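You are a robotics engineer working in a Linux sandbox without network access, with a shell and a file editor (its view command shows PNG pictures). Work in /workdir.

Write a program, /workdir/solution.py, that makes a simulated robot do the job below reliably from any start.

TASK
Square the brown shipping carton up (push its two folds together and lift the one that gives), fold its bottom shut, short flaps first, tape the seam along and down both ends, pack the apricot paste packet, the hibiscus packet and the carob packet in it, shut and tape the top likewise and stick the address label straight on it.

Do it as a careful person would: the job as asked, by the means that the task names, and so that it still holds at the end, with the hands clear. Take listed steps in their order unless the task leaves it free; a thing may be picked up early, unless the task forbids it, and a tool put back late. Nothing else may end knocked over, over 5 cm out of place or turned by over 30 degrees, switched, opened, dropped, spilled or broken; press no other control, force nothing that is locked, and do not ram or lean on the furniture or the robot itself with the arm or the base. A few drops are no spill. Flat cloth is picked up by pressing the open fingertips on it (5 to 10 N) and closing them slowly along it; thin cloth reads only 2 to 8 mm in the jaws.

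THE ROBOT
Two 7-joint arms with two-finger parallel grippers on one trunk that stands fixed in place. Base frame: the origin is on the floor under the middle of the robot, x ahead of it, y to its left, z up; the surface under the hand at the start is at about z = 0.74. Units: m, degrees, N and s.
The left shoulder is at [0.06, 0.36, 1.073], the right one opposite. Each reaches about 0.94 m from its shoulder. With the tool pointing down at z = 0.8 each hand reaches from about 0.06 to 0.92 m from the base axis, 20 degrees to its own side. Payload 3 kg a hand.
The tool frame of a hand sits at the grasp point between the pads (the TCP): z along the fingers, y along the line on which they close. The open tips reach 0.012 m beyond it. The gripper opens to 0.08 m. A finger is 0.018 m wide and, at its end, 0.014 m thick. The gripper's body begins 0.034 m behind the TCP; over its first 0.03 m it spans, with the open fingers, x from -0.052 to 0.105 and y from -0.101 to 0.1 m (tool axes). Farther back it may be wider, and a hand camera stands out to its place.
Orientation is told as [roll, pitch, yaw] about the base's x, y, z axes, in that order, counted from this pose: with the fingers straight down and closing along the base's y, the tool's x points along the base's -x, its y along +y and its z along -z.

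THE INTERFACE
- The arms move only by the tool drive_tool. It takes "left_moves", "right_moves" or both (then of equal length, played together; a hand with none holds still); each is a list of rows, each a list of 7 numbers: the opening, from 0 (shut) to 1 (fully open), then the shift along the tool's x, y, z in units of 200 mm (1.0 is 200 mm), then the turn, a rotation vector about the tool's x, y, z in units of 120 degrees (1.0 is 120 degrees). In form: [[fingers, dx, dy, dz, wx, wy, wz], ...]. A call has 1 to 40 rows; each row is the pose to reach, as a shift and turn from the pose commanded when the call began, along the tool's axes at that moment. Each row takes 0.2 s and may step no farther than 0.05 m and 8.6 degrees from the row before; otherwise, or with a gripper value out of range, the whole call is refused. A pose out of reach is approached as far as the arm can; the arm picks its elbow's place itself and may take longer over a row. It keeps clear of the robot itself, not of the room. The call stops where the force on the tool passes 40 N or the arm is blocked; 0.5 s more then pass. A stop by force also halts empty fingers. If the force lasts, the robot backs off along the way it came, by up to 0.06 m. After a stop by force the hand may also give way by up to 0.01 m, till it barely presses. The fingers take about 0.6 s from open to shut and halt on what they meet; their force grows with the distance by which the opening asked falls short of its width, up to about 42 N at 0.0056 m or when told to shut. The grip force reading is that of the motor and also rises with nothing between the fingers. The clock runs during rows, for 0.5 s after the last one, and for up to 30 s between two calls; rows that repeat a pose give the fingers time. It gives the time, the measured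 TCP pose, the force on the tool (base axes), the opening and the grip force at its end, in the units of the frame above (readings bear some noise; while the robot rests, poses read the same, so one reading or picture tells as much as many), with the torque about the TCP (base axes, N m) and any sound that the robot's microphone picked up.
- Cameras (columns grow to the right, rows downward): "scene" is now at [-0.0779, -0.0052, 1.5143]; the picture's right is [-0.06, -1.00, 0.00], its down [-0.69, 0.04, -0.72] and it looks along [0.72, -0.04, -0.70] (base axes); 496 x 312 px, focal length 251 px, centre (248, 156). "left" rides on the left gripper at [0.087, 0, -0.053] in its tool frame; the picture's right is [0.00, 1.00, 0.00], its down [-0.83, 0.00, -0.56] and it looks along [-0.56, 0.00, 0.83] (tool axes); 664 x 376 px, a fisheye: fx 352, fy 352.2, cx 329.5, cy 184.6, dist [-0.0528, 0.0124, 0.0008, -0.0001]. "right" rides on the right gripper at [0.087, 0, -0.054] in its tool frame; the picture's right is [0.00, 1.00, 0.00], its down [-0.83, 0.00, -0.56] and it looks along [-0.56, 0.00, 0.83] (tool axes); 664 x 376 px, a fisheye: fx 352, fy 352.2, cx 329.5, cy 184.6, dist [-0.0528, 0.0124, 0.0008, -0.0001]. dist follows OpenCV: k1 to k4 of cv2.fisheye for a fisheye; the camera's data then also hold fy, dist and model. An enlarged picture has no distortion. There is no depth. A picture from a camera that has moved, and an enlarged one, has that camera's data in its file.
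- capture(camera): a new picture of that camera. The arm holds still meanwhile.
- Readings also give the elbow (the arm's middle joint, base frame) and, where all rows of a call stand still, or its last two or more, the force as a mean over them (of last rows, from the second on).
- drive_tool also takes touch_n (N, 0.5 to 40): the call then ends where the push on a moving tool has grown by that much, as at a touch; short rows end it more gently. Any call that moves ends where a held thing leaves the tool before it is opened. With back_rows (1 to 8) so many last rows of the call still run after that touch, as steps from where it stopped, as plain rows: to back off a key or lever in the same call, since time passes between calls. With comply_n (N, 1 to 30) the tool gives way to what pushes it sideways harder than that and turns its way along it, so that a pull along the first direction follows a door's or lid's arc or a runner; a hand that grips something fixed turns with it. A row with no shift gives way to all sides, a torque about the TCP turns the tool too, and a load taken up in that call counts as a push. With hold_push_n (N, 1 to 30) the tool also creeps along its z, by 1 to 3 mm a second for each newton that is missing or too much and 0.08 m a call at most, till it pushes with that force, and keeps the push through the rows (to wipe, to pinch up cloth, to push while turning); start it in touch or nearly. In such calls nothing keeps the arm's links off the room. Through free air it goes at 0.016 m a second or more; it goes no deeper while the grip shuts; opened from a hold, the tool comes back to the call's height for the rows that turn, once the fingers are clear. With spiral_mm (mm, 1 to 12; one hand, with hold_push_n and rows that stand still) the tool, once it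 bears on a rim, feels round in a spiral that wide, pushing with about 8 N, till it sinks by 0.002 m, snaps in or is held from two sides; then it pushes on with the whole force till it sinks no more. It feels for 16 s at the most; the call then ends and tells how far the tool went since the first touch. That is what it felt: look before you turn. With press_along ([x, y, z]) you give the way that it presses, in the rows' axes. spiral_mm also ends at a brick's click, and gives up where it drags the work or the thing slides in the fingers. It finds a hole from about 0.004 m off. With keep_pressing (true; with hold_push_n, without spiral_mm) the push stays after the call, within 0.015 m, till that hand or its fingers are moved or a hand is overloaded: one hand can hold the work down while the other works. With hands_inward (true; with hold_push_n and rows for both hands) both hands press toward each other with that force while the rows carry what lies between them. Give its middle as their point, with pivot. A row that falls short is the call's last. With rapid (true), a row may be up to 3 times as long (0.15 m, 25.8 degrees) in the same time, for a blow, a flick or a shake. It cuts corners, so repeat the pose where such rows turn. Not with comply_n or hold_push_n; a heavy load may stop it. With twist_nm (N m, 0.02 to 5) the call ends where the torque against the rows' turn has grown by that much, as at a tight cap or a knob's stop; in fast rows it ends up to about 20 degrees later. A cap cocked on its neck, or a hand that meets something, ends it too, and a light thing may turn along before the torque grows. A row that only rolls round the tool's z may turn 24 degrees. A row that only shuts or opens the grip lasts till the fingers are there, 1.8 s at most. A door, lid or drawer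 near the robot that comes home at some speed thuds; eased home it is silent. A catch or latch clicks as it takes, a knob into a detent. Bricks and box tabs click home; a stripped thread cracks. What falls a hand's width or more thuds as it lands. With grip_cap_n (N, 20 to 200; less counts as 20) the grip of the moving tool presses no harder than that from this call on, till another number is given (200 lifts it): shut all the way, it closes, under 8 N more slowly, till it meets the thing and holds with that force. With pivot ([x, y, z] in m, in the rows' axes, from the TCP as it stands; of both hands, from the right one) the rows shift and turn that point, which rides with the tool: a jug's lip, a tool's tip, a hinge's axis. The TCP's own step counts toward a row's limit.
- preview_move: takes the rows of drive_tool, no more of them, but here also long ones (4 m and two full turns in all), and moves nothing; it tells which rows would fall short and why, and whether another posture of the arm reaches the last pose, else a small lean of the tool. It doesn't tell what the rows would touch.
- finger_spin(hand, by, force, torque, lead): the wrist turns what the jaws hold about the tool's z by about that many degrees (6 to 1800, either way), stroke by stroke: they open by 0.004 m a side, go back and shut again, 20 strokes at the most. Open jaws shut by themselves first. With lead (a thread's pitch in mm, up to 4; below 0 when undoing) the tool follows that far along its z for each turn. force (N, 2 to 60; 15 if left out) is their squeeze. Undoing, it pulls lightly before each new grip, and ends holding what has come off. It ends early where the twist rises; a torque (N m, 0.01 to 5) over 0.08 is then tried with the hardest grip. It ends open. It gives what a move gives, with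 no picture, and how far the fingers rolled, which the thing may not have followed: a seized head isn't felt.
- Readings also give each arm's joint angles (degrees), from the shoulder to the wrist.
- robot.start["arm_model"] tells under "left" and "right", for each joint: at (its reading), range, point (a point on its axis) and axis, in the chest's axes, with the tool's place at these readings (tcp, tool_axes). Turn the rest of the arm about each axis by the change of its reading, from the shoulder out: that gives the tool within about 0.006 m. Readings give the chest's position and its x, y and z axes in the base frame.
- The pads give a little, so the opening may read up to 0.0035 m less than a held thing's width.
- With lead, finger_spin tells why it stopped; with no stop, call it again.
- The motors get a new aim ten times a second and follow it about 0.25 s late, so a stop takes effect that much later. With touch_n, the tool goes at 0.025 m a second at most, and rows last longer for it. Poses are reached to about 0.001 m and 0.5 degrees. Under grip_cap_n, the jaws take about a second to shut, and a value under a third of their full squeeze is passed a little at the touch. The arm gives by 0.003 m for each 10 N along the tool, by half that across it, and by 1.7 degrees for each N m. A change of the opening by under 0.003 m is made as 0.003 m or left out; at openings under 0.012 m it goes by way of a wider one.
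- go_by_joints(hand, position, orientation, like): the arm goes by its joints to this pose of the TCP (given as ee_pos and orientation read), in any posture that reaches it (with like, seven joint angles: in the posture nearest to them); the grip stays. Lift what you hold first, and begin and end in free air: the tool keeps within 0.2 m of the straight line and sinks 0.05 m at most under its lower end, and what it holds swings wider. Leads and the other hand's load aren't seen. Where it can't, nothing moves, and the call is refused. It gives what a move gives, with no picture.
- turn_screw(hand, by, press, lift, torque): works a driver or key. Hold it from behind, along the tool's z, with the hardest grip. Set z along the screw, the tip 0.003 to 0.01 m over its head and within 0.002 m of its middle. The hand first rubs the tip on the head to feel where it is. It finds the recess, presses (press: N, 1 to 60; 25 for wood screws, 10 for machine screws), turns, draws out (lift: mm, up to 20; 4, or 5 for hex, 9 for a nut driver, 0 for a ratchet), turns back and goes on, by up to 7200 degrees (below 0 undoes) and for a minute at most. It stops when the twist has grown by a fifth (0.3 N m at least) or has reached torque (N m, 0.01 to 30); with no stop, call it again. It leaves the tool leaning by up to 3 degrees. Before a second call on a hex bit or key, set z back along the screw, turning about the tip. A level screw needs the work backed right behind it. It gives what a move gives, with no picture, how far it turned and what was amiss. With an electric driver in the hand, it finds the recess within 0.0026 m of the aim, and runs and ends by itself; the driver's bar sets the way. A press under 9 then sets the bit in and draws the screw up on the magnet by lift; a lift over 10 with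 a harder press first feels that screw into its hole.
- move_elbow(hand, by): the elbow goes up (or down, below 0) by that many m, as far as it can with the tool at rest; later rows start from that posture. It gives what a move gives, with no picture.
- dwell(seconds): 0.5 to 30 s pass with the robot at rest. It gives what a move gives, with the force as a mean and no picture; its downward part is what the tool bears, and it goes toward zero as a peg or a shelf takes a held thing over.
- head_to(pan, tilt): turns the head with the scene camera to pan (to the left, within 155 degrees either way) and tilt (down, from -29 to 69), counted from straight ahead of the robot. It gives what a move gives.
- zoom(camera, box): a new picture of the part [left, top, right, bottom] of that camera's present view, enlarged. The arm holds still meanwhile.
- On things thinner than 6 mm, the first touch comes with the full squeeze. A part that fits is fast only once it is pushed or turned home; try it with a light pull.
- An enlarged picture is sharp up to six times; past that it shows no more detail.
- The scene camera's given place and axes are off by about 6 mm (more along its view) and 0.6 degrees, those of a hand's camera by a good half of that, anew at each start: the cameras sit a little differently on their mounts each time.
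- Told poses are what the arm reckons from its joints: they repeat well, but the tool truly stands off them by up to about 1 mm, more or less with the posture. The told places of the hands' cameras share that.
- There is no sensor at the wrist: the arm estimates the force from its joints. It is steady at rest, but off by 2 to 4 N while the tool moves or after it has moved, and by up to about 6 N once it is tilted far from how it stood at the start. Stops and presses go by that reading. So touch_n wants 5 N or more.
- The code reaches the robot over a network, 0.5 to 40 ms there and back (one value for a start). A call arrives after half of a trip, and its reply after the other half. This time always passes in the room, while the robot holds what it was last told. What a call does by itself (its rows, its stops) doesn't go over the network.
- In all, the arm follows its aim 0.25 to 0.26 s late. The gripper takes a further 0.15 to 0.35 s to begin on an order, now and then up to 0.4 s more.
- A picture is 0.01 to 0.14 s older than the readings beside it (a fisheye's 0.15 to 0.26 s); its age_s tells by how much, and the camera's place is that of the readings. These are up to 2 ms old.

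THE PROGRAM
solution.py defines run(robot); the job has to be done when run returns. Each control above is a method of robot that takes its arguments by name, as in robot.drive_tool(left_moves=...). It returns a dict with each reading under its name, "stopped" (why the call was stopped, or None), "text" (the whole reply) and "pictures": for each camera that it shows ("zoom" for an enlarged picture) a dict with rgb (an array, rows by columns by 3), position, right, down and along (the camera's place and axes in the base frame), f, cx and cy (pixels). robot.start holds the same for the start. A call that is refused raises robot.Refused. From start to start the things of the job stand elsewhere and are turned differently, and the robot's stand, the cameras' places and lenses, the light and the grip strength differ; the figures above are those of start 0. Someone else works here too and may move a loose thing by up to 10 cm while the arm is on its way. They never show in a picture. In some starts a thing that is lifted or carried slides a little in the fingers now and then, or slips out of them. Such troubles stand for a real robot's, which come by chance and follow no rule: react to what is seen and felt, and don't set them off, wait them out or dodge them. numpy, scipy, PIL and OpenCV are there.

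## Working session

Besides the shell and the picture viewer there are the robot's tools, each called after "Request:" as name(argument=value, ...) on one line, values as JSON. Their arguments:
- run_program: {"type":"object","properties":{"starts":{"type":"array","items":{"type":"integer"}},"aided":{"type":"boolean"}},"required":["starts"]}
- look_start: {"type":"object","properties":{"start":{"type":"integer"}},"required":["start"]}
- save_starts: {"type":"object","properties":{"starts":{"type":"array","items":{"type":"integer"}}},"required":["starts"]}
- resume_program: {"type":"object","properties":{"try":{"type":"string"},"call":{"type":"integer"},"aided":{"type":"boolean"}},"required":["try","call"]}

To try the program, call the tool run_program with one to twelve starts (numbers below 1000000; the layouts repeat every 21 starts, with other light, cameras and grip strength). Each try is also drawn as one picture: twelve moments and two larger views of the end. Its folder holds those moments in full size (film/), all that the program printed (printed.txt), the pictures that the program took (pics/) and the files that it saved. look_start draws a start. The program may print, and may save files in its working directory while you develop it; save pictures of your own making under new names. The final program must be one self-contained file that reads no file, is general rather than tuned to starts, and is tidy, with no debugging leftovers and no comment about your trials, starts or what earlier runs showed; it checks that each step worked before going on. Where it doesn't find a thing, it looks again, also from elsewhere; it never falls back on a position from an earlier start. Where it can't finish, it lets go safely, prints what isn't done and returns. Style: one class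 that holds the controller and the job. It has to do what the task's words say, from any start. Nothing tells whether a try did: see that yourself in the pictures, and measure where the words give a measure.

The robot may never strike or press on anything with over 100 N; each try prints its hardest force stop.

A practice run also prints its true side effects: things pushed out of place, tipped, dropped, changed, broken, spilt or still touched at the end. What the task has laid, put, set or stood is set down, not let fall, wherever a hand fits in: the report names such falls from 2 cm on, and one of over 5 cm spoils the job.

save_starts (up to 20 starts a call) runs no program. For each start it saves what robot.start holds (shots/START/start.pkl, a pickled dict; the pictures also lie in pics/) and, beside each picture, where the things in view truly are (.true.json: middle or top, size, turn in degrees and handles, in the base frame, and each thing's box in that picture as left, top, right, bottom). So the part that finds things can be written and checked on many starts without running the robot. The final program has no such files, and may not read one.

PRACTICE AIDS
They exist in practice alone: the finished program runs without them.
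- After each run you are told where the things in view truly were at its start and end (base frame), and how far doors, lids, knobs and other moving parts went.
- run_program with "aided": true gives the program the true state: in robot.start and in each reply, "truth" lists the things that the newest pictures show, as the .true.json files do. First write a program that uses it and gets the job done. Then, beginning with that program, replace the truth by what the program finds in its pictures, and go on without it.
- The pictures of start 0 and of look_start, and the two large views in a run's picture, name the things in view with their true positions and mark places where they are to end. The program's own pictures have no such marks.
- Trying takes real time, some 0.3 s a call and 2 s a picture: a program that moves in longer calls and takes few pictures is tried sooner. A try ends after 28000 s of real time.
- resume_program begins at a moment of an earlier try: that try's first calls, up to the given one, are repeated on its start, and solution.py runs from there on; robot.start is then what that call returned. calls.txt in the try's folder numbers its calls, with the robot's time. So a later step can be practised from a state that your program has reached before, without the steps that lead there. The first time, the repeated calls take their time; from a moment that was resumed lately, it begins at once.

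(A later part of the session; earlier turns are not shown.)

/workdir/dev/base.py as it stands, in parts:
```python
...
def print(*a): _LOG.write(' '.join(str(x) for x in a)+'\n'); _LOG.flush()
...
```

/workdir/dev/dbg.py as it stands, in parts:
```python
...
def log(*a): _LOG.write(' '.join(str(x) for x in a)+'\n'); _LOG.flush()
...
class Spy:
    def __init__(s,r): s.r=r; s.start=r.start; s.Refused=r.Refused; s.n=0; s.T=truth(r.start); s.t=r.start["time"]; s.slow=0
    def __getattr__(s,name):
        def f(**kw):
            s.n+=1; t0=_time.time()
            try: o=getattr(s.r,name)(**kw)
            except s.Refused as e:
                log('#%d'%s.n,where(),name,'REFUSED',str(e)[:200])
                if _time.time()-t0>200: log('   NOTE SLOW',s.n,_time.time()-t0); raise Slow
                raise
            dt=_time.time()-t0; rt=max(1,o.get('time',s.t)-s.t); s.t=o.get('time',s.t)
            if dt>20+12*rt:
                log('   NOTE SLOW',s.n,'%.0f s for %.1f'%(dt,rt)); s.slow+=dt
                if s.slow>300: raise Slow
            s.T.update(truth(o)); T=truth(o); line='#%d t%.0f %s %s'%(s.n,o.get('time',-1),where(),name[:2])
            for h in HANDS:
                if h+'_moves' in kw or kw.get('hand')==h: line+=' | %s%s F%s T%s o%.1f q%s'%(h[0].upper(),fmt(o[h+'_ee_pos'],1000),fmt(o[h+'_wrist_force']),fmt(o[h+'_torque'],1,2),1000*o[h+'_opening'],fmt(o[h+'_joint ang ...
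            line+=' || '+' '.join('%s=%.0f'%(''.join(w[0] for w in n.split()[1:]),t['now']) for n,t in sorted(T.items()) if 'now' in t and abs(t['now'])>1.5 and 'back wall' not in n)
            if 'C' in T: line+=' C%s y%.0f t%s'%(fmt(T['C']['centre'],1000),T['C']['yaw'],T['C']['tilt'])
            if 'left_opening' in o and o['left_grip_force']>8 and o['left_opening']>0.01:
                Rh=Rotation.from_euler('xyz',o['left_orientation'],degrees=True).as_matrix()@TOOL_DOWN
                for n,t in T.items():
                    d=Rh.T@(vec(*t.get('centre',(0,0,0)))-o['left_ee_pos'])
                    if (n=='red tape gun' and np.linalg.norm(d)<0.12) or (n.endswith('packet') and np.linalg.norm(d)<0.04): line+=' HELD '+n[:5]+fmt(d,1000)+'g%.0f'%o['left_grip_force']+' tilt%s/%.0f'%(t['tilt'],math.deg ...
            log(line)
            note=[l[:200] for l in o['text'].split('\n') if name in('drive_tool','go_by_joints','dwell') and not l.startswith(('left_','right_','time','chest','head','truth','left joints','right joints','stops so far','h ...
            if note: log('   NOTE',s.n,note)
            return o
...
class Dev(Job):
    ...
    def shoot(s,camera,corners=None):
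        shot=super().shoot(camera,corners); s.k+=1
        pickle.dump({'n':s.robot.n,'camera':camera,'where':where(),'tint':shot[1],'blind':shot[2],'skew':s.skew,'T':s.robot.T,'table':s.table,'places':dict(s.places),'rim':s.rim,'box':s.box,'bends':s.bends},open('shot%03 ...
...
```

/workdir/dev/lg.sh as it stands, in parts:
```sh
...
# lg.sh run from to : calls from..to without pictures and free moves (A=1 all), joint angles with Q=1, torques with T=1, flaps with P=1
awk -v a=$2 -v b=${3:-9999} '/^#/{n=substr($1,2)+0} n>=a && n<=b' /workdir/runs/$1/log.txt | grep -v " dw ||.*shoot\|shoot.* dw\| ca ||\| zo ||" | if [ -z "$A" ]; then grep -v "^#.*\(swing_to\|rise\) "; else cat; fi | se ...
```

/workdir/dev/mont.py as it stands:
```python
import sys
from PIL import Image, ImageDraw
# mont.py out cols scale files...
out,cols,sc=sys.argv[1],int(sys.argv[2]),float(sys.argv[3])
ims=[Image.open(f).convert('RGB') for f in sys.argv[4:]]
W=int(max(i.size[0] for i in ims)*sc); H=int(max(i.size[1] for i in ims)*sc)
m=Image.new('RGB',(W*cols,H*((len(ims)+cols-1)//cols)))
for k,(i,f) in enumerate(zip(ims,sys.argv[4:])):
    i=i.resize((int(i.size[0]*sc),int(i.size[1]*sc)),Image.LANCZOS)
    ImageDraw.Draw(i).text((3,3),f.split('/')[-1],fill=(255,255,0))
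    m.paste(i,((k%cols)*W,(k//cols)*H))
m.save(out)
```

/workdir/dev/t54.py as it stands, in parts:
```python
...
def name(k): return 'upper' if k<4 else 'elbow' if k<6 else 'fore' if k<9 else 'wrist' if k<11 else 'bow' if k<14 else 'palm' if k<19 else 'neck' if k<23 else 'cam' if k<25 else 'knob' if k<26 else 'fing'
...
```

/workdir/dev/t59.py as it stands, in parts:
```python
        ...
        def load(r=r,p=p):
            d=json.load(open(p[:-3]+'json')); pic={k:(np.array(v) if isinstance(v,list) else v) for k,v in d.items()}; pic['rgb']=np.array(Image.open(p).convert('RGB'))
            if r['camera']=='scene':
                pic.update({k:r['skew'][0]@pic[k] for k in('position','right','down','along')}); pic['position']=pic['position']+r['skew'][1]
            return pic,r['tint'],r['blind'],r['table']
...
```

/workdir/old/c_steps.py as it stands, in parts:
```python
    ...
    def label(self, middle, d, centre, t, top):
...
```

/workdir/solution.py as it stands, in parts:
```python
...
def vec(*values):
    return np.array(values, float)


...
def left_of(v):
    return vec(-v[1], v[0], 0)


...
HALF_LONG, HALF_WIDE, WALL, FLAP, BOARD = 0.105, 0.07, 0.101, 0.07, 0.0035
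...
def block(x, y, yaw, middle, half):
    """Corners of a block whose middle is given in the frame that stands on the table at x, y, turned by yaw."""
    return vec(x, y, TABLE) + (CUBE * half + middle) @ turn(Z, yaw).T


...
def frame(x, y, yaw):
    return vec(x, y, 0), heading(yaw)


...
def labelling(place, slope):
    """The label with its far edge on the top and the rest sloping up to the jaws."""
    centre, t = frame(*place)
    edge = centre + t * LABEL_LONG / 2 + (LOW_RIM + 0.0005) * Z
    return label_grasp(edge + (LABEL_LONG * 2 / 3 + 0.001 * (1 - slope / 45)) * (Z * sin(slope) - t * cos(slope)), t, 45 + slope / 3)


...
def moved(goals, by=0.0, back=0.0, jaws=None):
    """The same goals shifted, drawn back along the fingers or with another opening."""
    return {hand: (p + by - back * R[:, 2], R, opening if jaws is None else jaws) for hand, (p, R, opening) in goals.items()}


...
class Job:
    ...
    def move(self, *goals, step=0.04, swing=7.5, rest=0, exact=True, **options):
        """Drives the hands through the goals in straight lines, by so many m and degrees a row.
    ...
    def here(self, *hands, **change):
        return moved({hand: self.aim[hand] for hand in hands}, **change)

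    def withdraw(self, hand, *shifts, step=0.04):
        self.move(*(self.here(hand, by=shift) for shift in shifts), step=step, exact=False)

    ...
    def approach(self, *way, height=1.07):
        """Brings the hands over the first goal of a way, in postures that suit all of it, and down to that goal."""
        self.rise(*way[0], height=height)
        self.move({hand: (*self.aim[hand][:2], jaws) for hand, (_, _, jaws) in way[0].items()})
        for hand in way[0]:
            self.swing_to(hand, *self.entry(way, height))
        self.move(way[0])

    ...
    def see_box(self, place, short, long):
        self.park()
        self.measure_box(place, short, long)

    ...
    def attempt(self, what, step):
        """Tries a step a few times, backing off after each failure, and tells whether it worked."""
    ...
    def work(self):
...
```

```bash
cd /workdir; sed -i "s/line='#%d t%.0f %s %s'%(s.n,o.get('time',-1),where(),name\[:2\])/line='#%d t%.0f %s %s'%(s.n,o.get('time',-1),where(),name[:2])+(' REAL%.0f'%dt if dt>4+3*rt else '')/; s/if s.slow>300: raise Slow/if s.slow>s.patience: raise Slow/; s/s.slow=0$/s.slow=0; s.patience=300/" dev/dbg.py
cat > tmp/x_label.py <<'E'

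def trial(self):
    self.robot.patience=20
    self.see_box(self.box, 90, 90)
    centre, t = frame(*self.box)
    place = vec(*(centre - 0.004 * t - ASIDE * left_of(t))[:2], self.box[2])
    def snap():
        self.shoot("scene", block(*place, (0, 0, WALL), (0.1, 0.1, 0.02))); self.robot.capture(camera="right")
        log('   TRUTH', self.robot.T.get('address label'))
    way = [labelling(place, slope) for slope in range(45, -1, -9)]
    self.approach(moved(way[0], 0.05 * Z), *way)
    self.move(moved(way[0], 0.008 * Z), step=0.015)
    self.load = None
    self.move(*way, moved(way[-1], -0.002 * Z), step=0.003)
    self.move(moved(way[-1], 0.001 * Z, jaws=0.16), rest=3)
    snap()
    for k in range(5):
        self.move(self.here("right", back=0.005), step=0.003)
        snap()
    self.withdraw("right", 0.06 * Z, step=0.01)
    snap()
ASIDE=0.028
Dev.stick_label=trial
E
dev/mk.sh 18 99 1 069_start13; cat tmp/x_label.py >> solution.py
```

```text
069_start13 resume at call 486
```

Request:
resume_program(try="069_start13", call=486, aided=true)

```text
start 13: the program ran to its end; ended at 1007 s after 29 calls; force stops 0; side effects: none; picture: runs/071_start13/film.png
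truly, at the start (base frame, m): brown shipping carton middle [0.745, -0.015, 0.742], turned -90.0 degrees; apricot paste packet middle [0.729, 0.381, 0.759], turned -22.0 degrees; brown shipping carton inside top [0.7, -0.015, 0.813], turned -90.0 degrees; hibiscus packet middle [0.697, 0.302, 0.764], turned -22.0 degrees; carob packet middle [0.665, 0.223, 0.762], turned -22.0 degrees; address label middle [0.689, -0.36, 0.815], turned -90.0 degrees; brown shipping carton back bottom flap middle [0.659, -0.155, 0.751], turned to 0.0 degrees (shut 90.0, open 0.0); label feeder middle [0.715, -0.36, 0.777], turned -90.0 degrees; packet tray middle [0.697, 0.302, 0.746], turned -112.0 degrees; brown shipping carton back wall middle [0.745, -0.155, 0.751], turned to 178.0 degrees (shut 90.0, open 0.0); brown shipping carton front bottom flap middle [0.659, -0.015, 0.742], turned to 0.0 degrees (shut 90.0, open 0.0); brown shipping carton left bottom flap middle [0.663, 0.02, 0.748], turned to 0.0 degrees (shut 90.0, open 0.0); brown shipping carton back top flap middle [0.831, -0.155, 0.751], turned to 0.0 degrees (shut 90.0, open 0.0); brown shipping carton left wall middle [0.745, 0.02, 0.748], turned to 2.0 degrees (shut 90.0, open 0.0)
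truly, at the end (base frame, m): brown shipping carton middle [0.719, -0.076, 0.792], turned -155.0 degrees; apricot paste packet middle [0.634, -0.036, 0.762], turned 113.0 degrees; brown shipping carton inside top [0.689, -0.01, 0.748], turned -155.0 degrees; hibiscus packet middle [0.682, -0.013, 0.763], turned 114.0 degrees; carob packet middle [0.748, 0.017, 0.765], turned 114.0 degrees; address label middle [0.697, -0.034, 0.845], turned -67.0 degrees; brown shipping carton right top flap middle [0.623, -0.04, 0.839], turned to 90.0 degrees (shut 90.0, open 0.0); brown shipping carton front top flap middle [0.704, -0.043, 0.843], turned to 90.3 degrees (shut 90.0, open 0.0); brown shipping carton back top flap middle [0.672, 0.021, 0.843], turned to 90.2 degrees (shut 90.0, open 0.0); brown shipping carton right wall middle [0.591, -0.055, 0.792], turned to 88.8 degrees (shut 90.0, open 0.0); brown shipping carton left top flap middle [0.753, 0.018, 0.839], turned to 90.0 degrees (shut 90.0, open 0.0); brown shipping carton back wall middle [0.657, 0.054, 0.792], turned to 91.2 degrees (shut 90.0, open 0.0); brown shipping carton front bottom flap middle [0.704, -0.043, 0.742], turned to 90.0 degrees (shut 90.0, open 0.0); brown shipping carton back bottom flap middle [0.672, 0.021, 0.742], turned to 90.0 degrees (shut 90.0, open 0.0); brown shipping carton left wall middle [0.785, 0.034, 0.792], turned to 88.8 degrees (shut 90.0, open 0.0); brown shipping carton left bottom flap middle [0.753, 0.018, 0.745], turned to 89.7 degrees (shut 90.0, open 0.0)
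truly, parts that move: brown shipping carton back bottom flap turns from 90 (shut) to 0 (open) degrees: 0 at the start, 0 to 90.3 on the way, 90 at the end; brown shipping carton back wall turns from 90 (shut) to 0 (open) degrees: 178 at the start, 45 to 178 on the way, 91.2 at the end; brown shipping carton front bottom flap turns from 90 (shut) to 0 (open) degrees: 0 at the start, -3.1 to 90.3 on the way, 90 at the end; brown shipping carton left bottom flap turns from 90 (shut) to 0 (open) degrees: 0 at the start, 0 to 147.8 on the way, 89.7 at the end; brown shipping carton back top flap turns from 90 (shut) to 0 (open) degrees: 0 at the start, -87.3 to 90.3 on the way, 90.2 at the end; brown shipping carton left wall turns from 90 (shut) to 0 (open) degrees: 2 at the start, 2 to 135 on the way, 88.8 at the end; brown shipping carton front top flap turns from 90 (shut) to 0 (open) degrees: 0 at the start, -86.1 to 90.3 on the way, 90.3 at the end; brown shipping carton left top flap turns from 90 (shut) to 0 (open) degrees: 0 at the start, -87.7 to 139.6 on the way, 90 at the end
The carton is packed, taped and labelled.
```

```bash
cd /workdir; cut -c1-260 runs/071_start13/log.txt | grep -v "shoot.*dw" | sed 's/[a-z]*=-\?[0-9]* //g; s/ q\[[^]]*\]//g'; ls runs/071_start13/pics
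```

```text
STEP 18 stick the label on at call 486 t=982
#487 t-1 work.attempt.trial.see_box.measure_box.see_carton.see_carton.shoot.shoot zo ||  C[719 -76 792] y-155 t90
   SEE model 0.80 [689 -10] [23 97 94] err [-0.0 1.4 -2.0]
#488 t983 work.attempt.trial.approach dr | R[465 -468 1123] F[-0 -0 1] T[0.32 0.20 0.09] o0.4 ||  C[719 -76 792] y-155 t90
#489 t985 work.attempt.trial.approach.swing_to go | R[614 -439 1144] F[1 -2 0] T[0.20 0.08 0.13] o0.4 ||  C[719 -76 792] y-155 t90
#490 t988 work.attempt.trial.approach.swing_to go | R[714 -248 1128] F[-1 -3 0] T[0.42 -0.11 0.36] o0.4 || C[719 -76 792] y-155 t90
#491 t990 work.attempt.trial.approach.swing_to go | R[672 -46 1070] F[-2 -1 0] T[0.34 -0.16 0.13] o0.4 || C[719 -76 792] y-155 t90
#492 t992 work.attempt.trial.approach dr | R[673 -47 965] F[-2 -0 1] T[0.34 -0.08 0.11] o0.4 || C[719 -76 792] y-155 t90
#493 t993 work.attempt.trial dr | R[672 -47 924] F[-0 -0 -0] T[0.37 -0.08 0.21] o0.4 || C[719 -76 792] y-155 t90
#494 t998 work.attempt.trial dr | R[656 -54 870] F[-2 -2 10] T[0.41 -0.02 0.28] o0.4 || C[719 -76 792] y-155 t90
#495 t1000 work.attempt.trial dr | R[656 -54 869] F[-1 -0 2] T[0.28 0.06 0.19] o12.3 || C[719 -76 792] y-155 t90
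#496 t-1 work.attempt.trial.snap.shoot.shoot zo || C[719 -76 792] y-155 t90
#497 t-1 work.attempt.trial.snap ca || C[719 -76 792] y-155 t90
   TRUTH {'name': 'address label', 'centre': [0.7, -0.032, 0.856], 'size': [0.076, 0.114, 0.0], 'yaw': -67.0, 'tilt': 1, 'foot_top_z': [0.845, 0.867]}
#498 t1001 work.attempt.trial dr | R[653 -56 873] F[-1 -0 -0] T[0.33 0.08 0.02] o12.3 || C[719 -76 792] y-155 t90
#499 t-1 work.attempt.trial.snap.shoot.shoot zo || C[719 -76 792] y-155 t90
#500 t-1 work.attempt.trial.snap ca || C[719 -76 792] y-155 t90
   TRUTH {'name': 'address label', 'centre': [0.699, -0.033, 0.857], 'size': [0.076, 0.114, 0.0], 'yaw': -67.0, 'tilt': 13, 'foot_top_z': [0.845, 0.869]}
#501 t1002 work.attempt.trial dr | R[649 -57 876] F[-2 -0 -0] T[0.32 -0.09 0.06] o12.3 || C[719 -76 792] y-155 t90
#502 t-1 work.attempt.trial.snap.shoot.shoot zo || C[719 -76 792] y-155 t90
#503 t-1 work.attempt.trial.snap ca || C[719 -76 792] y-155 t90
   TRUTH {'name': 'address label', 'centre': [0.699, -0.033, 0.857], 'size': [0.076, 0.114, 0.0], 'yaw': -67.0, 'tilt': 12, 'foot_top_z': [0.845, 0.869]}
#504 t1002 work.attempt.trial dr | R[646 -58 880] F[-1 -0 0] T[0.33 0.05 -0.13] o12.3 || C[719 -76 792] y-155 t90
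#505 t-1 work.attempt.trial.snap.shoot.shoot zo || C[719 -76 792] y-155 t90
#506 t-1 work.attempt.trial.snap ca || C[719 -76 792] y-155 t90
   TRUTH {'name': 'address label', 'centre': [0.699, -0.033, 0.857], 'size': [0.076, 0.114, 0.0], 'yaw': -67.0, 'tilt': 13, 'foot_top_z': [0.845, 0.869]}
#507 t1004 work.attempt.trial dr | R[643 -60 884] F[-2 -0 0] T[0.42 0.06 -0.07] o12.3 || C[719 -76 792] y-155 t90
#508 t-1 work.attempt.trial.snap.shoot.shoot zo || C[719 -76 792] y-155 t90
#509 t-1 work.attempt.trial.snap ca || C[719 -76 792] y-155 t90
   TRUTH {'name': 'address label', 'centre': [0.697, -0.034, 0.845], 'size': [0.076, 0.114, 0.0], 'yaw': -67.0, 'tilt': 0, 'foot_top_z': [0.844, 0.845]}
#510 t1005 work.attempt.trial dr | R[640 -62 886] F[-2 0 -0] T[0.29 0.07 0.05] o12.3 || C[719 -76 792] y-155 t90
#511 t-1 work.attempt.trial.snap.shoot.shoot zo || C[719 -76 792] y-155 t90
#512 t-1 work.attempt.trial.snap ca || C[719 -76 792] y-155 t90
   TRUTH {'name': 'address label', 'centre': [0.697, -0.034, 0.845], 'size': [0.076, 0.114, 0.0], 'yaw': -67.0, 'tilt': 0, 'foot_top_z': [0.844, 0.845]}
#513 t1007 work.attempt.trial.withdraw dr | R[641 -61 947] F[-2 -0 0] T[0.25 -0.05 -0.13] o12.3 || C[719 -76 792] y-155 t90
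#514 t-1 work.attempt.trial.snap.shoot.shoot zo || C[719 -76 792] y-155 t90
#515 t-1 work.attempt.trial.snap ca || C[719 -76 792] y-155 t90
   TRUTH {'name': 'address label', 'centre': [0.697, -0.034, 0.845], 'size': [0.076, 0.114, 0.0], 'yaw': -67.0, 'tilt': 0, 'foot_top_z': [0.844, 0.845]}
DONE t=1007
537_zoom.json
537_zoom.png
538_zoom.json
538_zoom.png
547_zoom.json
547_zoom.png
548_right.json
548_right.png
550_zoom.json
550_zoom.png
551_right.json
551_right.png
553_zoom.json
553_zoom.png
554_right.json
554_right.png
556_zoom.json
556_zoom.png
557_right.json
557_right.png
559_zoom.json
559_zoom.png
560_right.json
560_right.png
562_zoom.json
562_zoom.png
563_right.json
563_right.png
565_zoom.json
565_zoom.png
566_right.json
566_right.png
```

```bash
cd /workdir/runs/071_start13/pics; python3 ../../../dev/mont.py /workdir/tmp/m.png 3 0.8 547_zoom.png 556_zoom.png 565_zoom.png 548_right.png 557_right.png 560_right.png
```

```text
(no output)
```

View /workdir/tmp/m.png

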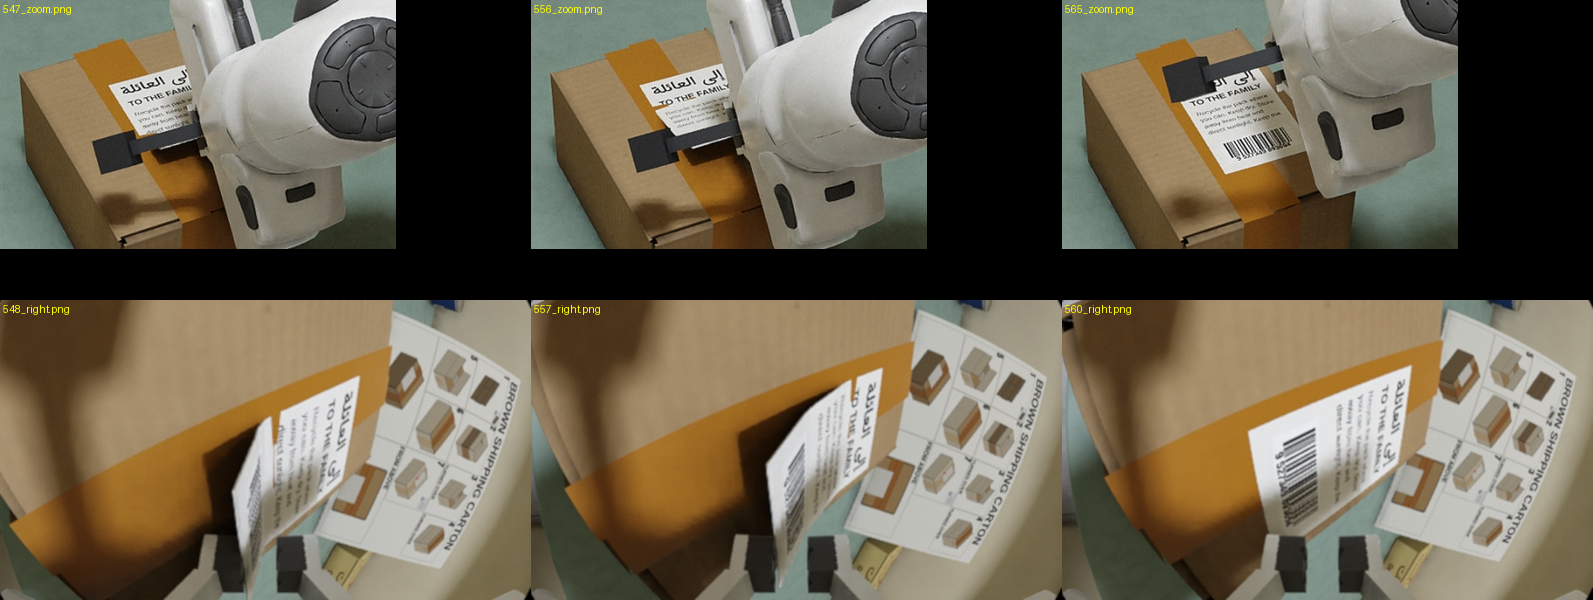

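```bash
cd /workdir; python3 -c "
import cv2
im=cv2.imread('runs/071_start13/pics/548_right.png'); c=im[20:340,400:664]; c=cv2.rotate(cv2.resize(c,None,fx=3.5,fy=3.5,interpolation=cv2.INTER_CUBIC),cv2.ROTATE_90_COUNTERCLOCKWISE); cv2.imwrite('tmp/m.png',c)"; ls tmp/*sheet* tmp/*instr* 2>/dev/null; ls *.md notes* 2>/dev/null
```

```text
(no output)
```

View /workdir/tmp/m.png

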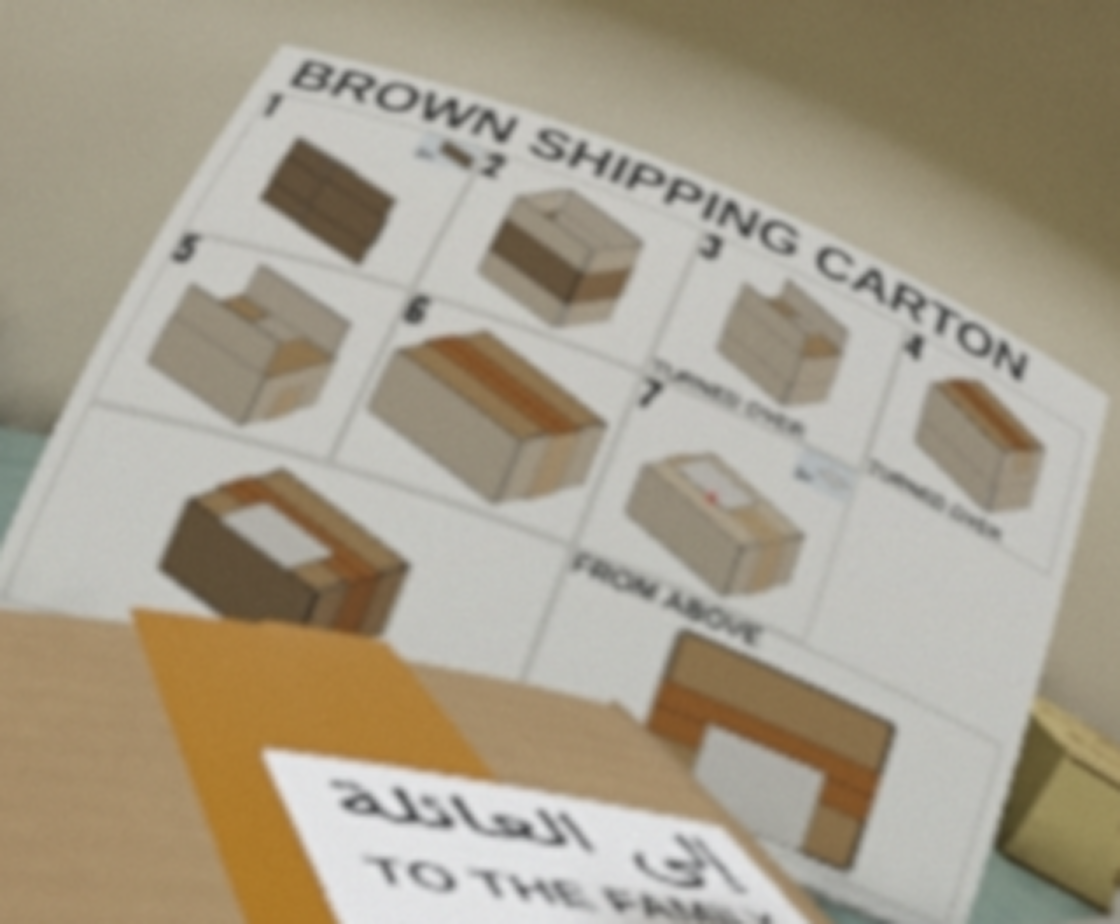

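```bash
cd /workdir; cat > tmp/x_label.py <<'E'

def trial(self):
    self.robot.patience=10
    self.see_box(self.box, 90, 90)
    centre, t = frame(*self.box)
    place = vec(*(centre - ALONG * t - ASIDE * left_of(t))[:2], self.box[2])
    def snap():
        self.robot.capture(camera="right")
        log('   TRUTH', self.robot.T.get('address label'))
    way = [labelling(place, slope) for slope in range(45, -1, -9)]
    self.approach(moved(way[0], 0.05 * Z), *way)
    self.move(moved(way[0], 0.008 * Z), step=0.015)
    self.load = None
    self.move(*way, moved(way[-1], -0.002 * Z), step=0.003)
    self.move(moved(way[-1], 0.001 * Z, jaws=0.16), rest=3)
    try:
        self.move(self.here("right", back=0.025), step=0.003)
    finally:
        snap()
    self.withdraw("right", 0.06 * Z, step=0.01)
    snap()
Dev.stick_label=trial
E
cat > dev/xl.sh <<'E'
#!/bin/bash
cd /workdir; dev/mk.sh 18 99 1 069_start13 >/dev/null; cat tmp/x_label.py >> solution.py; echo "$1" >> solution.py; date
E
cat > dev/xs.sh <<'E'
#!/bin/bash
cd /workdir; d=$(ls -d runs/* | tail -1); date; echo $d; grep -v "shoot.*dw\|swing_to\| zo \| ca " $d/log.txt | sed 's/[a-z]*=-\?[0-9]* //g; s/ q\[[^]]*\]//g; s/ T\[[^]]*\]//; s/work.attempt.//; s/|| *C.*//; s/.name.: .address label., //; s/.size.: [^]]*], //' | tail -${1:-9} | cut -c1-200
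E
chmod +x dev/x?.sh; dev/xl.sh "ALONG,ASIDE=0.004,0.028"
```

```text
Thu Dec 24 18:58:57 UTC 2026
```

Request:
resume_program(try="069_start13", call=486, aided=true)

```text
start 13: the program ran to its end; ended at 1004 s after 13 calls; force stops 0; side effects: none; picture: runs/072_start13/film.png
truly, at the start (base frame, m): brown shipping carton middle [0.745, -0.015, 0.742], turned -90.0 degrees; apricot paste packet middle [0.729, 0.381, 0.759], turned -22.0 degrees; brown shipping carton inside top [0.7, -0.015, 0.813], turned -90.0 degrees; hibiscus packet middle [0.697, 0.302, 0.764], turned -22.0 degrees; carob packet middle [0.665, 0.223, 0.762], turned -22.0 degrees; address label middle [0.689, -0.36, 0.815], turned -90.0 degrees; brown shipping carton back bottom flap middle [0.659, -0.155, 0.751], turned to 0.0 degrees (shut 90.0, open 0.0); label feeder middle [0.715, -0.36, 0.777], turned -90.0 degrees; packet tray middle [0.697, 0.302, 0.746], turned -112.0 degrees; brown shipping carton back wall middle [0.745, -0.155, 0.751], turned to 178.0 degrees (shut 90.0, open 0.0); brown shipping carton front bottom flap middle [0.659, -0.015, 0.742], turned to 0.0 degrees (shut 90.0, open 0.0); brown shipping carton left bottom flap middle [0.663, 0.02, 0.748], turned to 0.0 degrees (shut 90.0, open 0.0); brown shipping carton back top flap middle [0.831, -0.155, 0.751], turned to 0.0 degrees (shut 90.0, open 0.0); brown shipping carton left wall middle [0.745, 0.02, 0.748], turned to 2.0 degrees (shut 90.0, open 0.0)
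truly, at the end (base frame, m): brown shipping carton middle [0.719, -0.077, 0.792], turned -156.0 degrees; address label middle [0.697, -0.032, 0.845], turned -67.0 degrees; brown shipping carton right top flap middle [0.623, -0.04, 0.839], turned to 90.0 degrees (shut 90.0, open 0.0); brown shipping carton front top flap middle [0.704, -0.044, 0.843], turned to 90.3 degrees (shut 90.0, open 0.0); brown shipping carton back top flap middle [0.672, 0.021, 0.843], turned to 90.2 degrees (shut 90.0, open 0.0); brown shipping carton right wall middle [0.591, -0.055, 0.792], turned to 88.8 degrees (shut 90.0, open 0.0); brown shipping carton left top flap middle [0.753, 0.017, 0.839], turned to 90.0 degrees (shut 90.0, open 0.0); brown shipping carton back wall middle [0.657, 0.053, 0.792], turned to 91.2 degrees (shut 90.0, open 0.0); label feeder middle [0.715, -0.36, 0.777], turned -90.0 degrees; packet tray middle [0.697, 0.302, 0.746], turned -112.0 degrees
truly, parts that move: brown shipping carton back bottom flap turns from 90 (shut) to 0 (open) degrees: 0 at the start, 0 to 0 on the way, 0 at the end; brown shipping carton back wall turns from 90 (shut) to 0 (open) degrees: 178 at the start, 91.2 to 178 on the way, 91.2 at the end; brown shipping carton front bottom flap turns from 90 (shut) to 0 (open) degrees: 0 at the start, 0 to 0 on the way, 0 at the end; brown shipping carton left bottom flap turns from 90 (shut) to 0 (open) degrees: 0 at the start, 0 to 0 on the way, 0 at the end; brown shipping carton back top flap turns from 90 (shut) to 0 (open) degrees: 0 at the start, 0 to 90.3 on the way, 90.2 at the end; brown shipping carton left wall turns from 90 (shut) to 0 (open) degrees: 2 at the start, 2 to 2 on the way, 2 at the end; brown shipping carton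 front top flap turns from 90 (shut) to 0 (open) degrees: 90.3 at the start, 90.3 to 90.3 on the way, 90.3 at the end; brown shipping carton right top flap turns from 90 (shut) to 0 (open) degrees: 90 at the start, 90 to 90 on the way, 90 at the end
The carton is packed, taped and labelled.
```

```bash
cd /workdir; dev/xs.sh
```

```text
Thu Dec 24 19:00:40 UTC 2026
runs/072_start13
#492 t992 trial.approach dr | R[673 -46 965] F[-2 -0 0] o0.4 
#493 t994 trial dr | R[673 -46 923] F[-2 -0 1] o0.4 
#494 t999 trial dr | R[655 -52 870] F[-3 -2 8] o0.4 
#495 t1000 trial dr | R[656 -53 869] F[-1 -0 0] o12.3 
#496 t1003 trial dr | R[640 -59 887] F[-1 0 1] o12.3 
   TRUTH {'centre': [0.697, -0.032, 0.845], 'yaw': -67.0, 'tilt': 0, 'foot_top_z': [0.844, 0.846]}
#498 t1004 trial.withdraw dr | R[639 -60 946] F[-0 -0 -0] o12.3 
   TRUTH {'centre': [0.697, -0.032, 0.845], 'yaw': -67.0, 'tilt': 0, 'foot_top_z': [0.844, 0.846]}
DONE t=1004
```

```bash
cd /workdir; ls runs/067_start1/pics | tail -12; python3 - <<'E'
import pickle,glob
for f in sorted(glob.glob('runs/067_start1/shot6*.pkl')):
    d=pickle.load(open(f,'rb')); print(f,d['where'][-50:],d['T'].get('address label'))
E
python3 -c "
import cv2;im=cv2.imread('runs/069_start13/film.png');print(im.shape)"; for r in $(grep -l "STEP 18" runs/06[5-9]*/log.txt); do echo $r; grep -a "stick_label dr\|LABEL stuck" $r | sed 's/ q\[[^]]*\]//g; s/ T\[[^]]*\]//; s/work.attempt.//; s/||.*//' | head -5 | tail -4;  grep -a "LABEL stuck" $r; done
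```

```text
651_right.json
651_right.png
659_zoom.json
659_zoom.png
660_zoom.json
660_zoom.png
682_zoom.json
682_zoom.png
685_zoom.json
685_zoom.png
704_zoom.json
704_zoom.png
runs/067_start1/shot600.pkl work.attempt.peel_label.reach_for.shoot {'name': 'address label', 'centre': [0.803, 0.164, 0.815], 'size': [0.076, 0.114, 0.0], 'yaw': -59.0, 'tilt': 0, 'foot_top_z': [0.814, 0.816]}
runs/067_start1/shot608.pkl work.attempt.peel_label.see_label.see_label.shoot {'name': 'address label', 'centre': [0.405, -0.12, 1.072], 'size': [0.076, 0.114, 0.0], 'yaw': 45.0, 'tilt': 90, 'foot_top_z': [1.014, 1.13]}
runs/067_start1/shot609.pkl el.see_box.measure_box.see_carton.see_carton.shoot {'name': 'address label', 'centre': [0.404, -0.119, 1.072], 'size': [0.076, 0.114, 0.0], 'yaw': 45.0, 'tilt': 90, 'foot_top_z': [1.014, 1.129]}
runs/067_start1/shot630.pkl el.see_box.measure_box.see_carton.see_carton.shoot {'name': 'address label', 'centre': [0.591, 0.283, 0.845], 'size': [0.076, 0.114, 0.0], 'yaw': -82.0, 'tilt': 0, 'foot_top_z': [0.845, 0.845]}
runs/067_start1/shot633.pkl el.see_box.measure_box.see_carton.see_carton.shoot {'name': 'address label', 'centre': [0.591, 0.283, 0.845], 'size': [0.076, 0.114, 0.0], 'yaw': -82.0, 'tilt': 0, 'foot_top_z': [0.845, 0.845]}
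runs/067_start1/shot651.pkl work.attempt.stick_label.see_label.see_label.shoot {'name': 'address label', 'centre': [0.591, 0.282, 0.845], 'size': [0.076, 0.114, 0.0], 'yaw': -82.0, 'tilt': 0, 'foot_top_z': [0.845, 0.845]}
(1000, 1280, 3)
runs/066_start16/log.txt
#609 t1287 stick_label dr | R[526 321 869] F[-2 -3 6] o0.5 
#610 t1289 stick_label dr | R[526 321 869] F[-0 -1 2] o12.2 
#611 t1291 stick_label dr | R[508 319 886] F[-0 -2 -1] o12.5 
#616 t1303 stick_label dr | R[612 323 873] F[-2 -2 -0] o36.4 
   LABEL stuck_label_model 0.68 off [-1.3 -0.4 -0.4] true off [-0.1 0.4 0.4]
runs/066_start5/log.txt
#577 t1078 stick_label dr | R[681 -37 871] F[-2 -1 11] o0.2 
#578 t1080 stick_label dr | R[681 -37 869] F[0 1 0] o13.3 
#579 t1082 stick_label dr | R[665 -45 887] F[2 2 -1] o13.3 
#586 t1093 stick_label dr | R[761 0 868] F[0 1 1] o36.2 
   LABEL stuck_label_model 0.58 off [3.2 -1.2 -0.6] true off [3.7 4.0 0.8]
runs/067_start1/log.txt
#615 t1302 stick_label dr | R[549 275 868] F[0 2 1] o0.3 
#616 t1303 stick_label dr | R[549 275 869] F[0 2 -1] o12.4 
#617 t1305 stick_label dr | R[532 273 887] F[-3 2 0] o12.4 
#638 t1344 stick_label dr | R[636 289 873] F[-2 0 0] o36.3 
   LABEL stuck_label_model 0.68 off [2.8 -0.8 0.5] true off [-1.0 0.6 -0.7]
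runs/067_start2/log.txt
#501 t992 stick_label dr | R[662 -47 873] F[-2 -4 13] o0.4 
#502 t993 stick_label dr | R[663 -47 869] F[2 0 0] o12.6 
#503 t995 stick_label dr | R[646 -54 887] F[1 1 -0] o12.6 
#510 t1006 stick_label dr | R[743 -14 869] F[1 -0 1] o36.3 
   LABEL stuck_label_model 0.67 off [7.3 -4.2 -0.7] true off [7.2 -3.2 -0.3]
runs/067_start3/log.txt
#497 t965 stick_label dr | R[658 -41 872] F[-2 -4 9] o0.3 
#498 t967 stick_label dr | R[658 -41 870] F[-3 -3 1] o12.3 
#499 t969 stick_label dr | R[642 -48 888] F[-4 -2 2] o12.3 
#506 t980 stick_label dr | R[740 -8 869] F[-0 -1 1] o36.3 
   LABEL stuck_label_model 0.63 off [4.8 -4.3 -0.1] true off [6.2 -3.8 -0.8]
runs/067_start4/log.txt
#519 t1097 stick_label dr | R[517 328 868] F[0 2 1] o0.3 
#520 t1098 stick_label dr | R[518 329 870] F[2 0 -2] o12.4 
#521 t1101 stick_label dr | R[500 326 888] F[2 -0 -2] o12.4 
#526 t1112 stick_label dr | R[605 338 871] F[2 0 -2] o36.4 
   LABEL stuck_label_model 0.63 off [-1.0 3.3 -0.9] true off [-3.7 2.3 -0.3]
runs/069_start13/log.txt
#493 t996 stick_label dr | R[673 -44 924] F[-2 -1 1] o0.3 
#494 t1002 stick_label dr | R[656 -51 870] F[-5 -2 10] o0.3 
#495 t1003 stick_label dr | R[657 -51 868] F[-2 -1 2] o12.3 
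#496 t1005 stick_label dr | R[640 -58 887] F[-0 -1 -0] o12.3 
```

```bash
cd /workdir; ls -l --time-style=full-iso runs/067_start1/shot6*.pkl runs/067_start1/pics/{660,682,685,704}_zoom.png | awk '{print $7,$9}'; sed -n '608,660p' runs/067_start1/calls.txt | tr '\n' ';'; grep -a -A3 "^#61[6-9]\|^#62\|^#63[0-7]" runs/067_start1/log.txt | sed 's/[a-z]*=-\?[0-9]* //g; s/ T\[[^]]*\]//; s/work.attempt.//; s/|| *C.*//' | cut -c1-170
```

```text
00:00:00.000000000 runs/067_start1/pics/660_zoom.png
00:00:00.000000000 runs/067_start1/pics/682_zoom.png
00:00:00.000000000 runs/067_start1/pics/685_zoom.png
00:00:00.000000000 runs/067_start1/pics/704_zoom.png
15:01:32.948141224 runs/067_start1/shot600.pkl
15:01:55.780140199 runs/067_start1/shot608.pkl
15:01:56.593319533 runs/067_start1/shot609.pkl
16:14:50.355525094 runs/067_start1/shot630.pkl
16:31:46.791760943 runs/067_start1/shot633.pkl
17:15:40.916255839 runs/067_start1/shot651.pkl
608 1286.5 s zoom;609 1286.8 s zoom;610 1288.2 s drive_tool;611 1290.9 s go_by_joints;612 1293.8 s go_by_joints;613 1295.0 s drive_tool;614 1296.1 s drive_tool;615 1301.5 s drive_tool;616 1302.8 s drive_tool;617 1305.2 s drive_tool;618 1306.9 s drive_tool;619 1307.9 s drive_tool;620 1318.4 s dwell;621 1320.1 s drive_tool;622 1322.7 s dwell;623 1324.0 s drive_tool;624 1325.4 s drive_tool;625 1326.9 s drive_tool;626 1328.6 s go_by_joints;627 1330.4 s go_by_joints;628 1330.4 s zoom;629 1335.6 s dwell;630 1335.7 s zoom;631 1337.8 s drive_tool;632 1339.9 s go_by_joints;633 1341.8 s go_by_joints;634 1342.6 s drive_tool;635 1343.7 s drive_tool;636 1345.5 s drive_tool;637 1346.4 s drive_tool;638 1348.3 s drive_tool;639 1349.2 s drive_tool;640 1351.0 s drive_tool;641 1352.1 s drive_tool;642 1354.9 s drive_tool;643 1356.2 s drive_tool;644 1358.9 s drive_tool;645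 1360.5 s drive_tool;646 1362.3 s go_by_joints;647 1364.1 s go_by_joints;648 1364.1 s zoom;#62 t-1 square_up.lay_out.see_flat.see_carton.see_carton.shoot.shoot zo 
   SEE flat_model 0.82 [703 422] [-26] err [1.0 0.6 1.5]
#63 t159 square_up.lay_out.drag.approach dr | L[404 601 1123] F[1 1 -2] o80.0 q[-29 -25 -5 136 -2 68 12] 
#64 t161 square_up.lay_out.drag.approach.swing_to go | L[703 421 1070] F[0 -0 -0] o80.0 q[-2 17 -4 95 1 67 57] 
--
#616 t1303 stick_label dr | R[549 275 869] F[0 2 -1] o12.4 q[42 53 19 79 -81 42 -168] 
#617 t1305 stick_label dr | R[532 273 887] F[-3 2 0] o12.4 q[42 49 20 83 -81 43 -167] 
#618 t1307 stick_label.withdraw dr | R[532 272 946] F[-1 5 -2] o12.4 q[40 43 22 85 -76 45 -172] 
#619 t1308 stick_label.approach dr | R[532 272 946] F[-1 4 -2] o36.3 q[40 43 22 85 -76 45 -172] 
#620 stick_label.approach.swing_to go_by_joints REFUSED the controller broke the call off; the robot may have moved
#621 stick_label.approach.swing_to drive_tool REFUSED the controller broke the call off; the robot may have moved
FAILED 18 Refused('the controller broke the call off; the robot may have moved') | _answer:53 < call:67 < f:1472 < move:626 < swing_to:713 < approach:722 < stick_label:13
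#622 t1318 back_off.back_off.wait dw 
#623 t1320 back_off.back_off dr | R[601 271 891] F[-0 1 -1] o48.4 q[56 54 -6 73 -50 31 79] 
BACKOFF FAILED RuntimeError('the right hand fell short of its goal')
#624 t1323 back_off.back_off.wait dw 
#625 t1324 back_off.back_off dr | R[601 271 891] F[-0 1 -1] o48.4 q[56 54 -6 73 -50 31 79] 
#626 t1325 back_off.back_off dr | R[581 267 913] F[-1 -0 -1] o48.4 q[58 48 -7 78 -51 31 81] 
#627 t1327 back_off.back_off.park.rise dr | R[581 268 1070] F[1 1 0] o48.4 q[55 37 -2 77 -43 42 67] 
#628 t1329 back_off.back_off.park.swing_to go | R[546 50 1132] F[0 0 -0] o48.4 q[40 6 4 106 -21 55 28] 
#629 t1330 back_off.back_off.park.swing_to go | R[404 -119 1123] F[1 0 0] o48.4 q[30 -25 4 136 2 68 -12] 
STEP 18 stick the label on at call 629 t=1330
#630 t-1 stick_label.see_box.measure_box.see_carton.see_carton.shoot.shoot zo 
FAILED 18 RuntimeError('the carton does not have the shape that it should') | see_carton:944 < see_carton:1502 < measure_box:954 < see_box:959 < stick_label:1355 < f:1528
#631 back_off.back_off.wait dwell REFUSED the controller broke the call off; the robot may have moved
BACKOFF FAILED Refused('the controller broke the call off; the robot may have moved')
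#632 t1336 back_off.back_off.wait dw 
STEP 18 stick the label on at call 632 t=1336
#633 t-1 stick_label.see_box.measure_box.see_carton.see_carton.shoot.shoot zo 
   SEE model 0.33 [592 310] [9 151 84] err [-3.5 -2.6 1.7]
#634 t1338 stick_label.approach dr | R[404 -119 1123] F[1 0 0] o36.3 q[30 -24 4 136 2 68 -12] 
#635 t1340 stick_label.approach.swing_to go | R[589 78 1099] F[-0 0 -2] o36.3 q[37 17 6 96 -22 56 29] 
#636 t1342 stick_label.approach.swing_to go | R[636 288 949] F[1 1 -0] o36.3 q[51 57 1 57 -42 42 69] 
#637 t1343 stick_label.approach dr | R[635 289 913] F[-1 2 2] o36.3 q[52 61 -0 56 -43 39 71] 
#638 t1344 stick_label dr | R[636 289 873] F[-2 0 0] o36.3 q[52 65 -1 54 -43 37 72] 
#639 t1346 stick_label dr | R[636 288 872] F[-2 0 0] o36.3 q[52 65 -2 55 -43 37 72] 
#640 t1346 stick_label dr | R[611 285 872] F[-0 0 1] o36.3 q[54 60 -3 64 -46 34 77] 
```

```bash
cd /workdir; cat > tmp/x_label.py <<'E'

def trial(self):
    self.robot.patience=10
    self.see_box(self.box, 90, 90)
    centre, t = frame(*self.box)
    place = vec(*(centre - ALONG * t - ASIDE * left_of(t))[:2], self.box[2]+YAW)
    def snap():
        self.robot.capture(camera="right")
        log('   TRUTH', self.robot.T.get('address label'))
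    way = [moved(labelling(place, slope),DZ*Z) for slope in range(45, -1, -9)]
    self.approach(moved(way[0], 0.05 * Z), *way)
    self.move(moved(way[0], 0.008 * Z), step=0.015)
    self.load = None
    self.move(*way, moved(way[-1], -0.002 * Z), step=0.003)
    self.move(moved(way[-1], 0.001 * Z, jaws=0.16), rest=3)
    try:
        self.move(self.here("right", back=0.025), step=STEP)
    finally:
        snap()
    self.withdraw("right", 0.06 * Z, step=0.01)
    snap()
Dev.stick_label=trial
ALONG,ASIDE,YAW,DZ,STEP=0.004,0.028,0,0,0.003
E
dev/xl.sh "ASIDE=0.031"
```

```text
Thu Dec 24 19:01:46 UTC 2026
```

Request:
resume_program(try="069_start13", call=486, aided=true)

```text
start 13: the program ran to its end; ended at 1002 s after 11 calls; force stops 0; side effects: none; picture: runs/073_start13/film.png
truly, at the start (base frame, m): brown shipping carton middle [0.745, -0.015, 0.742], turned -90.0 degrees; apricot paste packet middle [0.729, 0.381, 0.759], turned -22.0 degrees; brown shipping carton inside top [0.7, -0.015, 0.813], turned -90.0 degrees; hibiscus packet middle [0.697, 0.302, 0.764], turned -22.0 degrees; carob packet middle [0.665, 0.223, 0.762], turned -22.0 degrees; address label middle [0.689, -0.36, 0.815], turned -90.0 degrees; brown shipping carton back bottom flap middle [0.659, -0.155, 0.751], turned to 0.0 degrees (shut 90.0, open 0.0); label feeder middle [0.715, -0.36, 0.777], turned -90.0 degrees; packet tray middle [0.697, 0.302, 0.746], turned -112.0 degrees; brown shipping carton back wall middle [0.745, -0.155, 0.751], turned to 178.0 degrees (shut 90.0, open 0.0); brown shipping carton front bottom flap middle [0.659, -0.015, 0.742], turned to 0.0 degrees (shut 90.0, open 0.0); brown shipping carton left bottom flap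 middle [0.663, 0.02, 0.748], turned to 0.0 degrees (shut 90.0, open 0.0); brown shipping carton back top flap middle [0.831, -0.155, 0.751], turned to 0.0 degrees (shut 90.0, open 0.0); brown shipping carton left wall middle [0.745, 0.02, 0.748], turned to 2.0 degrees (shut 90.0, open 0.0)
truly, at the end (base frame, m): brown shipping carton middle [0.719, -0.075, 0.792], turned -155.0 degrees; address label middle [0.697, -0.037, 0.845], turned -66.0 degrees; brown shipping carton right top flap middle [0.623, -0.039, 0.839], turned to 90.0 degrees (shut 90.0, open 0.0); brown shipping carton front top flap middle [0.704, -0.043, 0.843], turned to 90.3 degrees (shut 90.0, open 0.0); brown shipping carton back top flap middle [0.672, 0.022, 0.843], turned to 90.2 degrees (shut 90.0, open 0.0); brown shipping carton right wall middle [0.591, -0.055, 0.792], turned to 88.8 degrees (shut 90.0, open 0.0); brown shipping carton left top flap middle [0.753, 0.019, 0.839], turned to 90.0 degrees (shut 90.0, open 0.0); brown shipping carton back wall middle [0.657, 0.054, 0.792], turned to 91.2 degrees (shut 90.0, open 0.0); label feeder middle [0.715, -0.36, 0.777], turned -90.0 degrees; packet tray middle [0.697, 0.302, 0.746], turned -112.0 degrees
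truly, parts that move: brown shipping carton back bottom flap turns from 90 (shut) to 0 (open) degrees: 0 at the start, 0 to 0 on the way, 0 at the end; brown shipping carton back wall turns from 90 (shut) to 0 (open) degrees: 178 at the start, 91.2 to 178 on the way, 91.2 at the end; brown shipping carton front bottom flap turns from 90 (shut) to 0 (open) degrees: 0 at the start, 0 to 0 on the way, 0 at the end; brown shipping carton left bottom flap turns from 90 (shut) to 0 (open) degrees: 0 at the start, 0 to 0 on the way, 0 at the end; brown shipping carton back top flap turns from 90 (shut) to 0 (open) degrees: 0 at the start, 0 to 90.3 on the way, 90.2 at the end; brown shipping carton left wall turns from 90 (shut) to 0 (open) degrees: 2 at the start, 2 to 2 on the way, 2 at the end; brown shipping carton front top flap turns from 90 (shut) to 0 (open) degrees: 90.3 at the start, 90.3 to 90.3 on the way, 90.3 at the end; brown shipping carton right top flap turns from 90 (shut) to 0 (open) degrees: 90 at the start, 90 to 90 on the way, 90 at the end
```

```bash
cd /workdir; dev/xs.sh 5; dev/xl.sh "ASIDE=0.024;STEP=0.008"
```

```text
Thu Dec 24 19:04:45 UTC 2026
runs/073_start13
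#493 t993 trial dr | R[674 -50 924] F[-0 -0 0] o0.4 
#494 t998 trial dr | R[656 -57 870] F[-2 -0 6] o0.4 
#495 t1000 trial dr | R[656 -57 869] F[0 0 0] o12.3 
   NOTE SLOW 496 58 s for 2.3
   TRUTH {'centre': [0.697, -0.037, 0.845], 'yaw': -66.0, 'tilt': 0, 'foot_top_z': [0.845, 0.845]}
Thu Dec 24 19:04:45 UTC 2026
```

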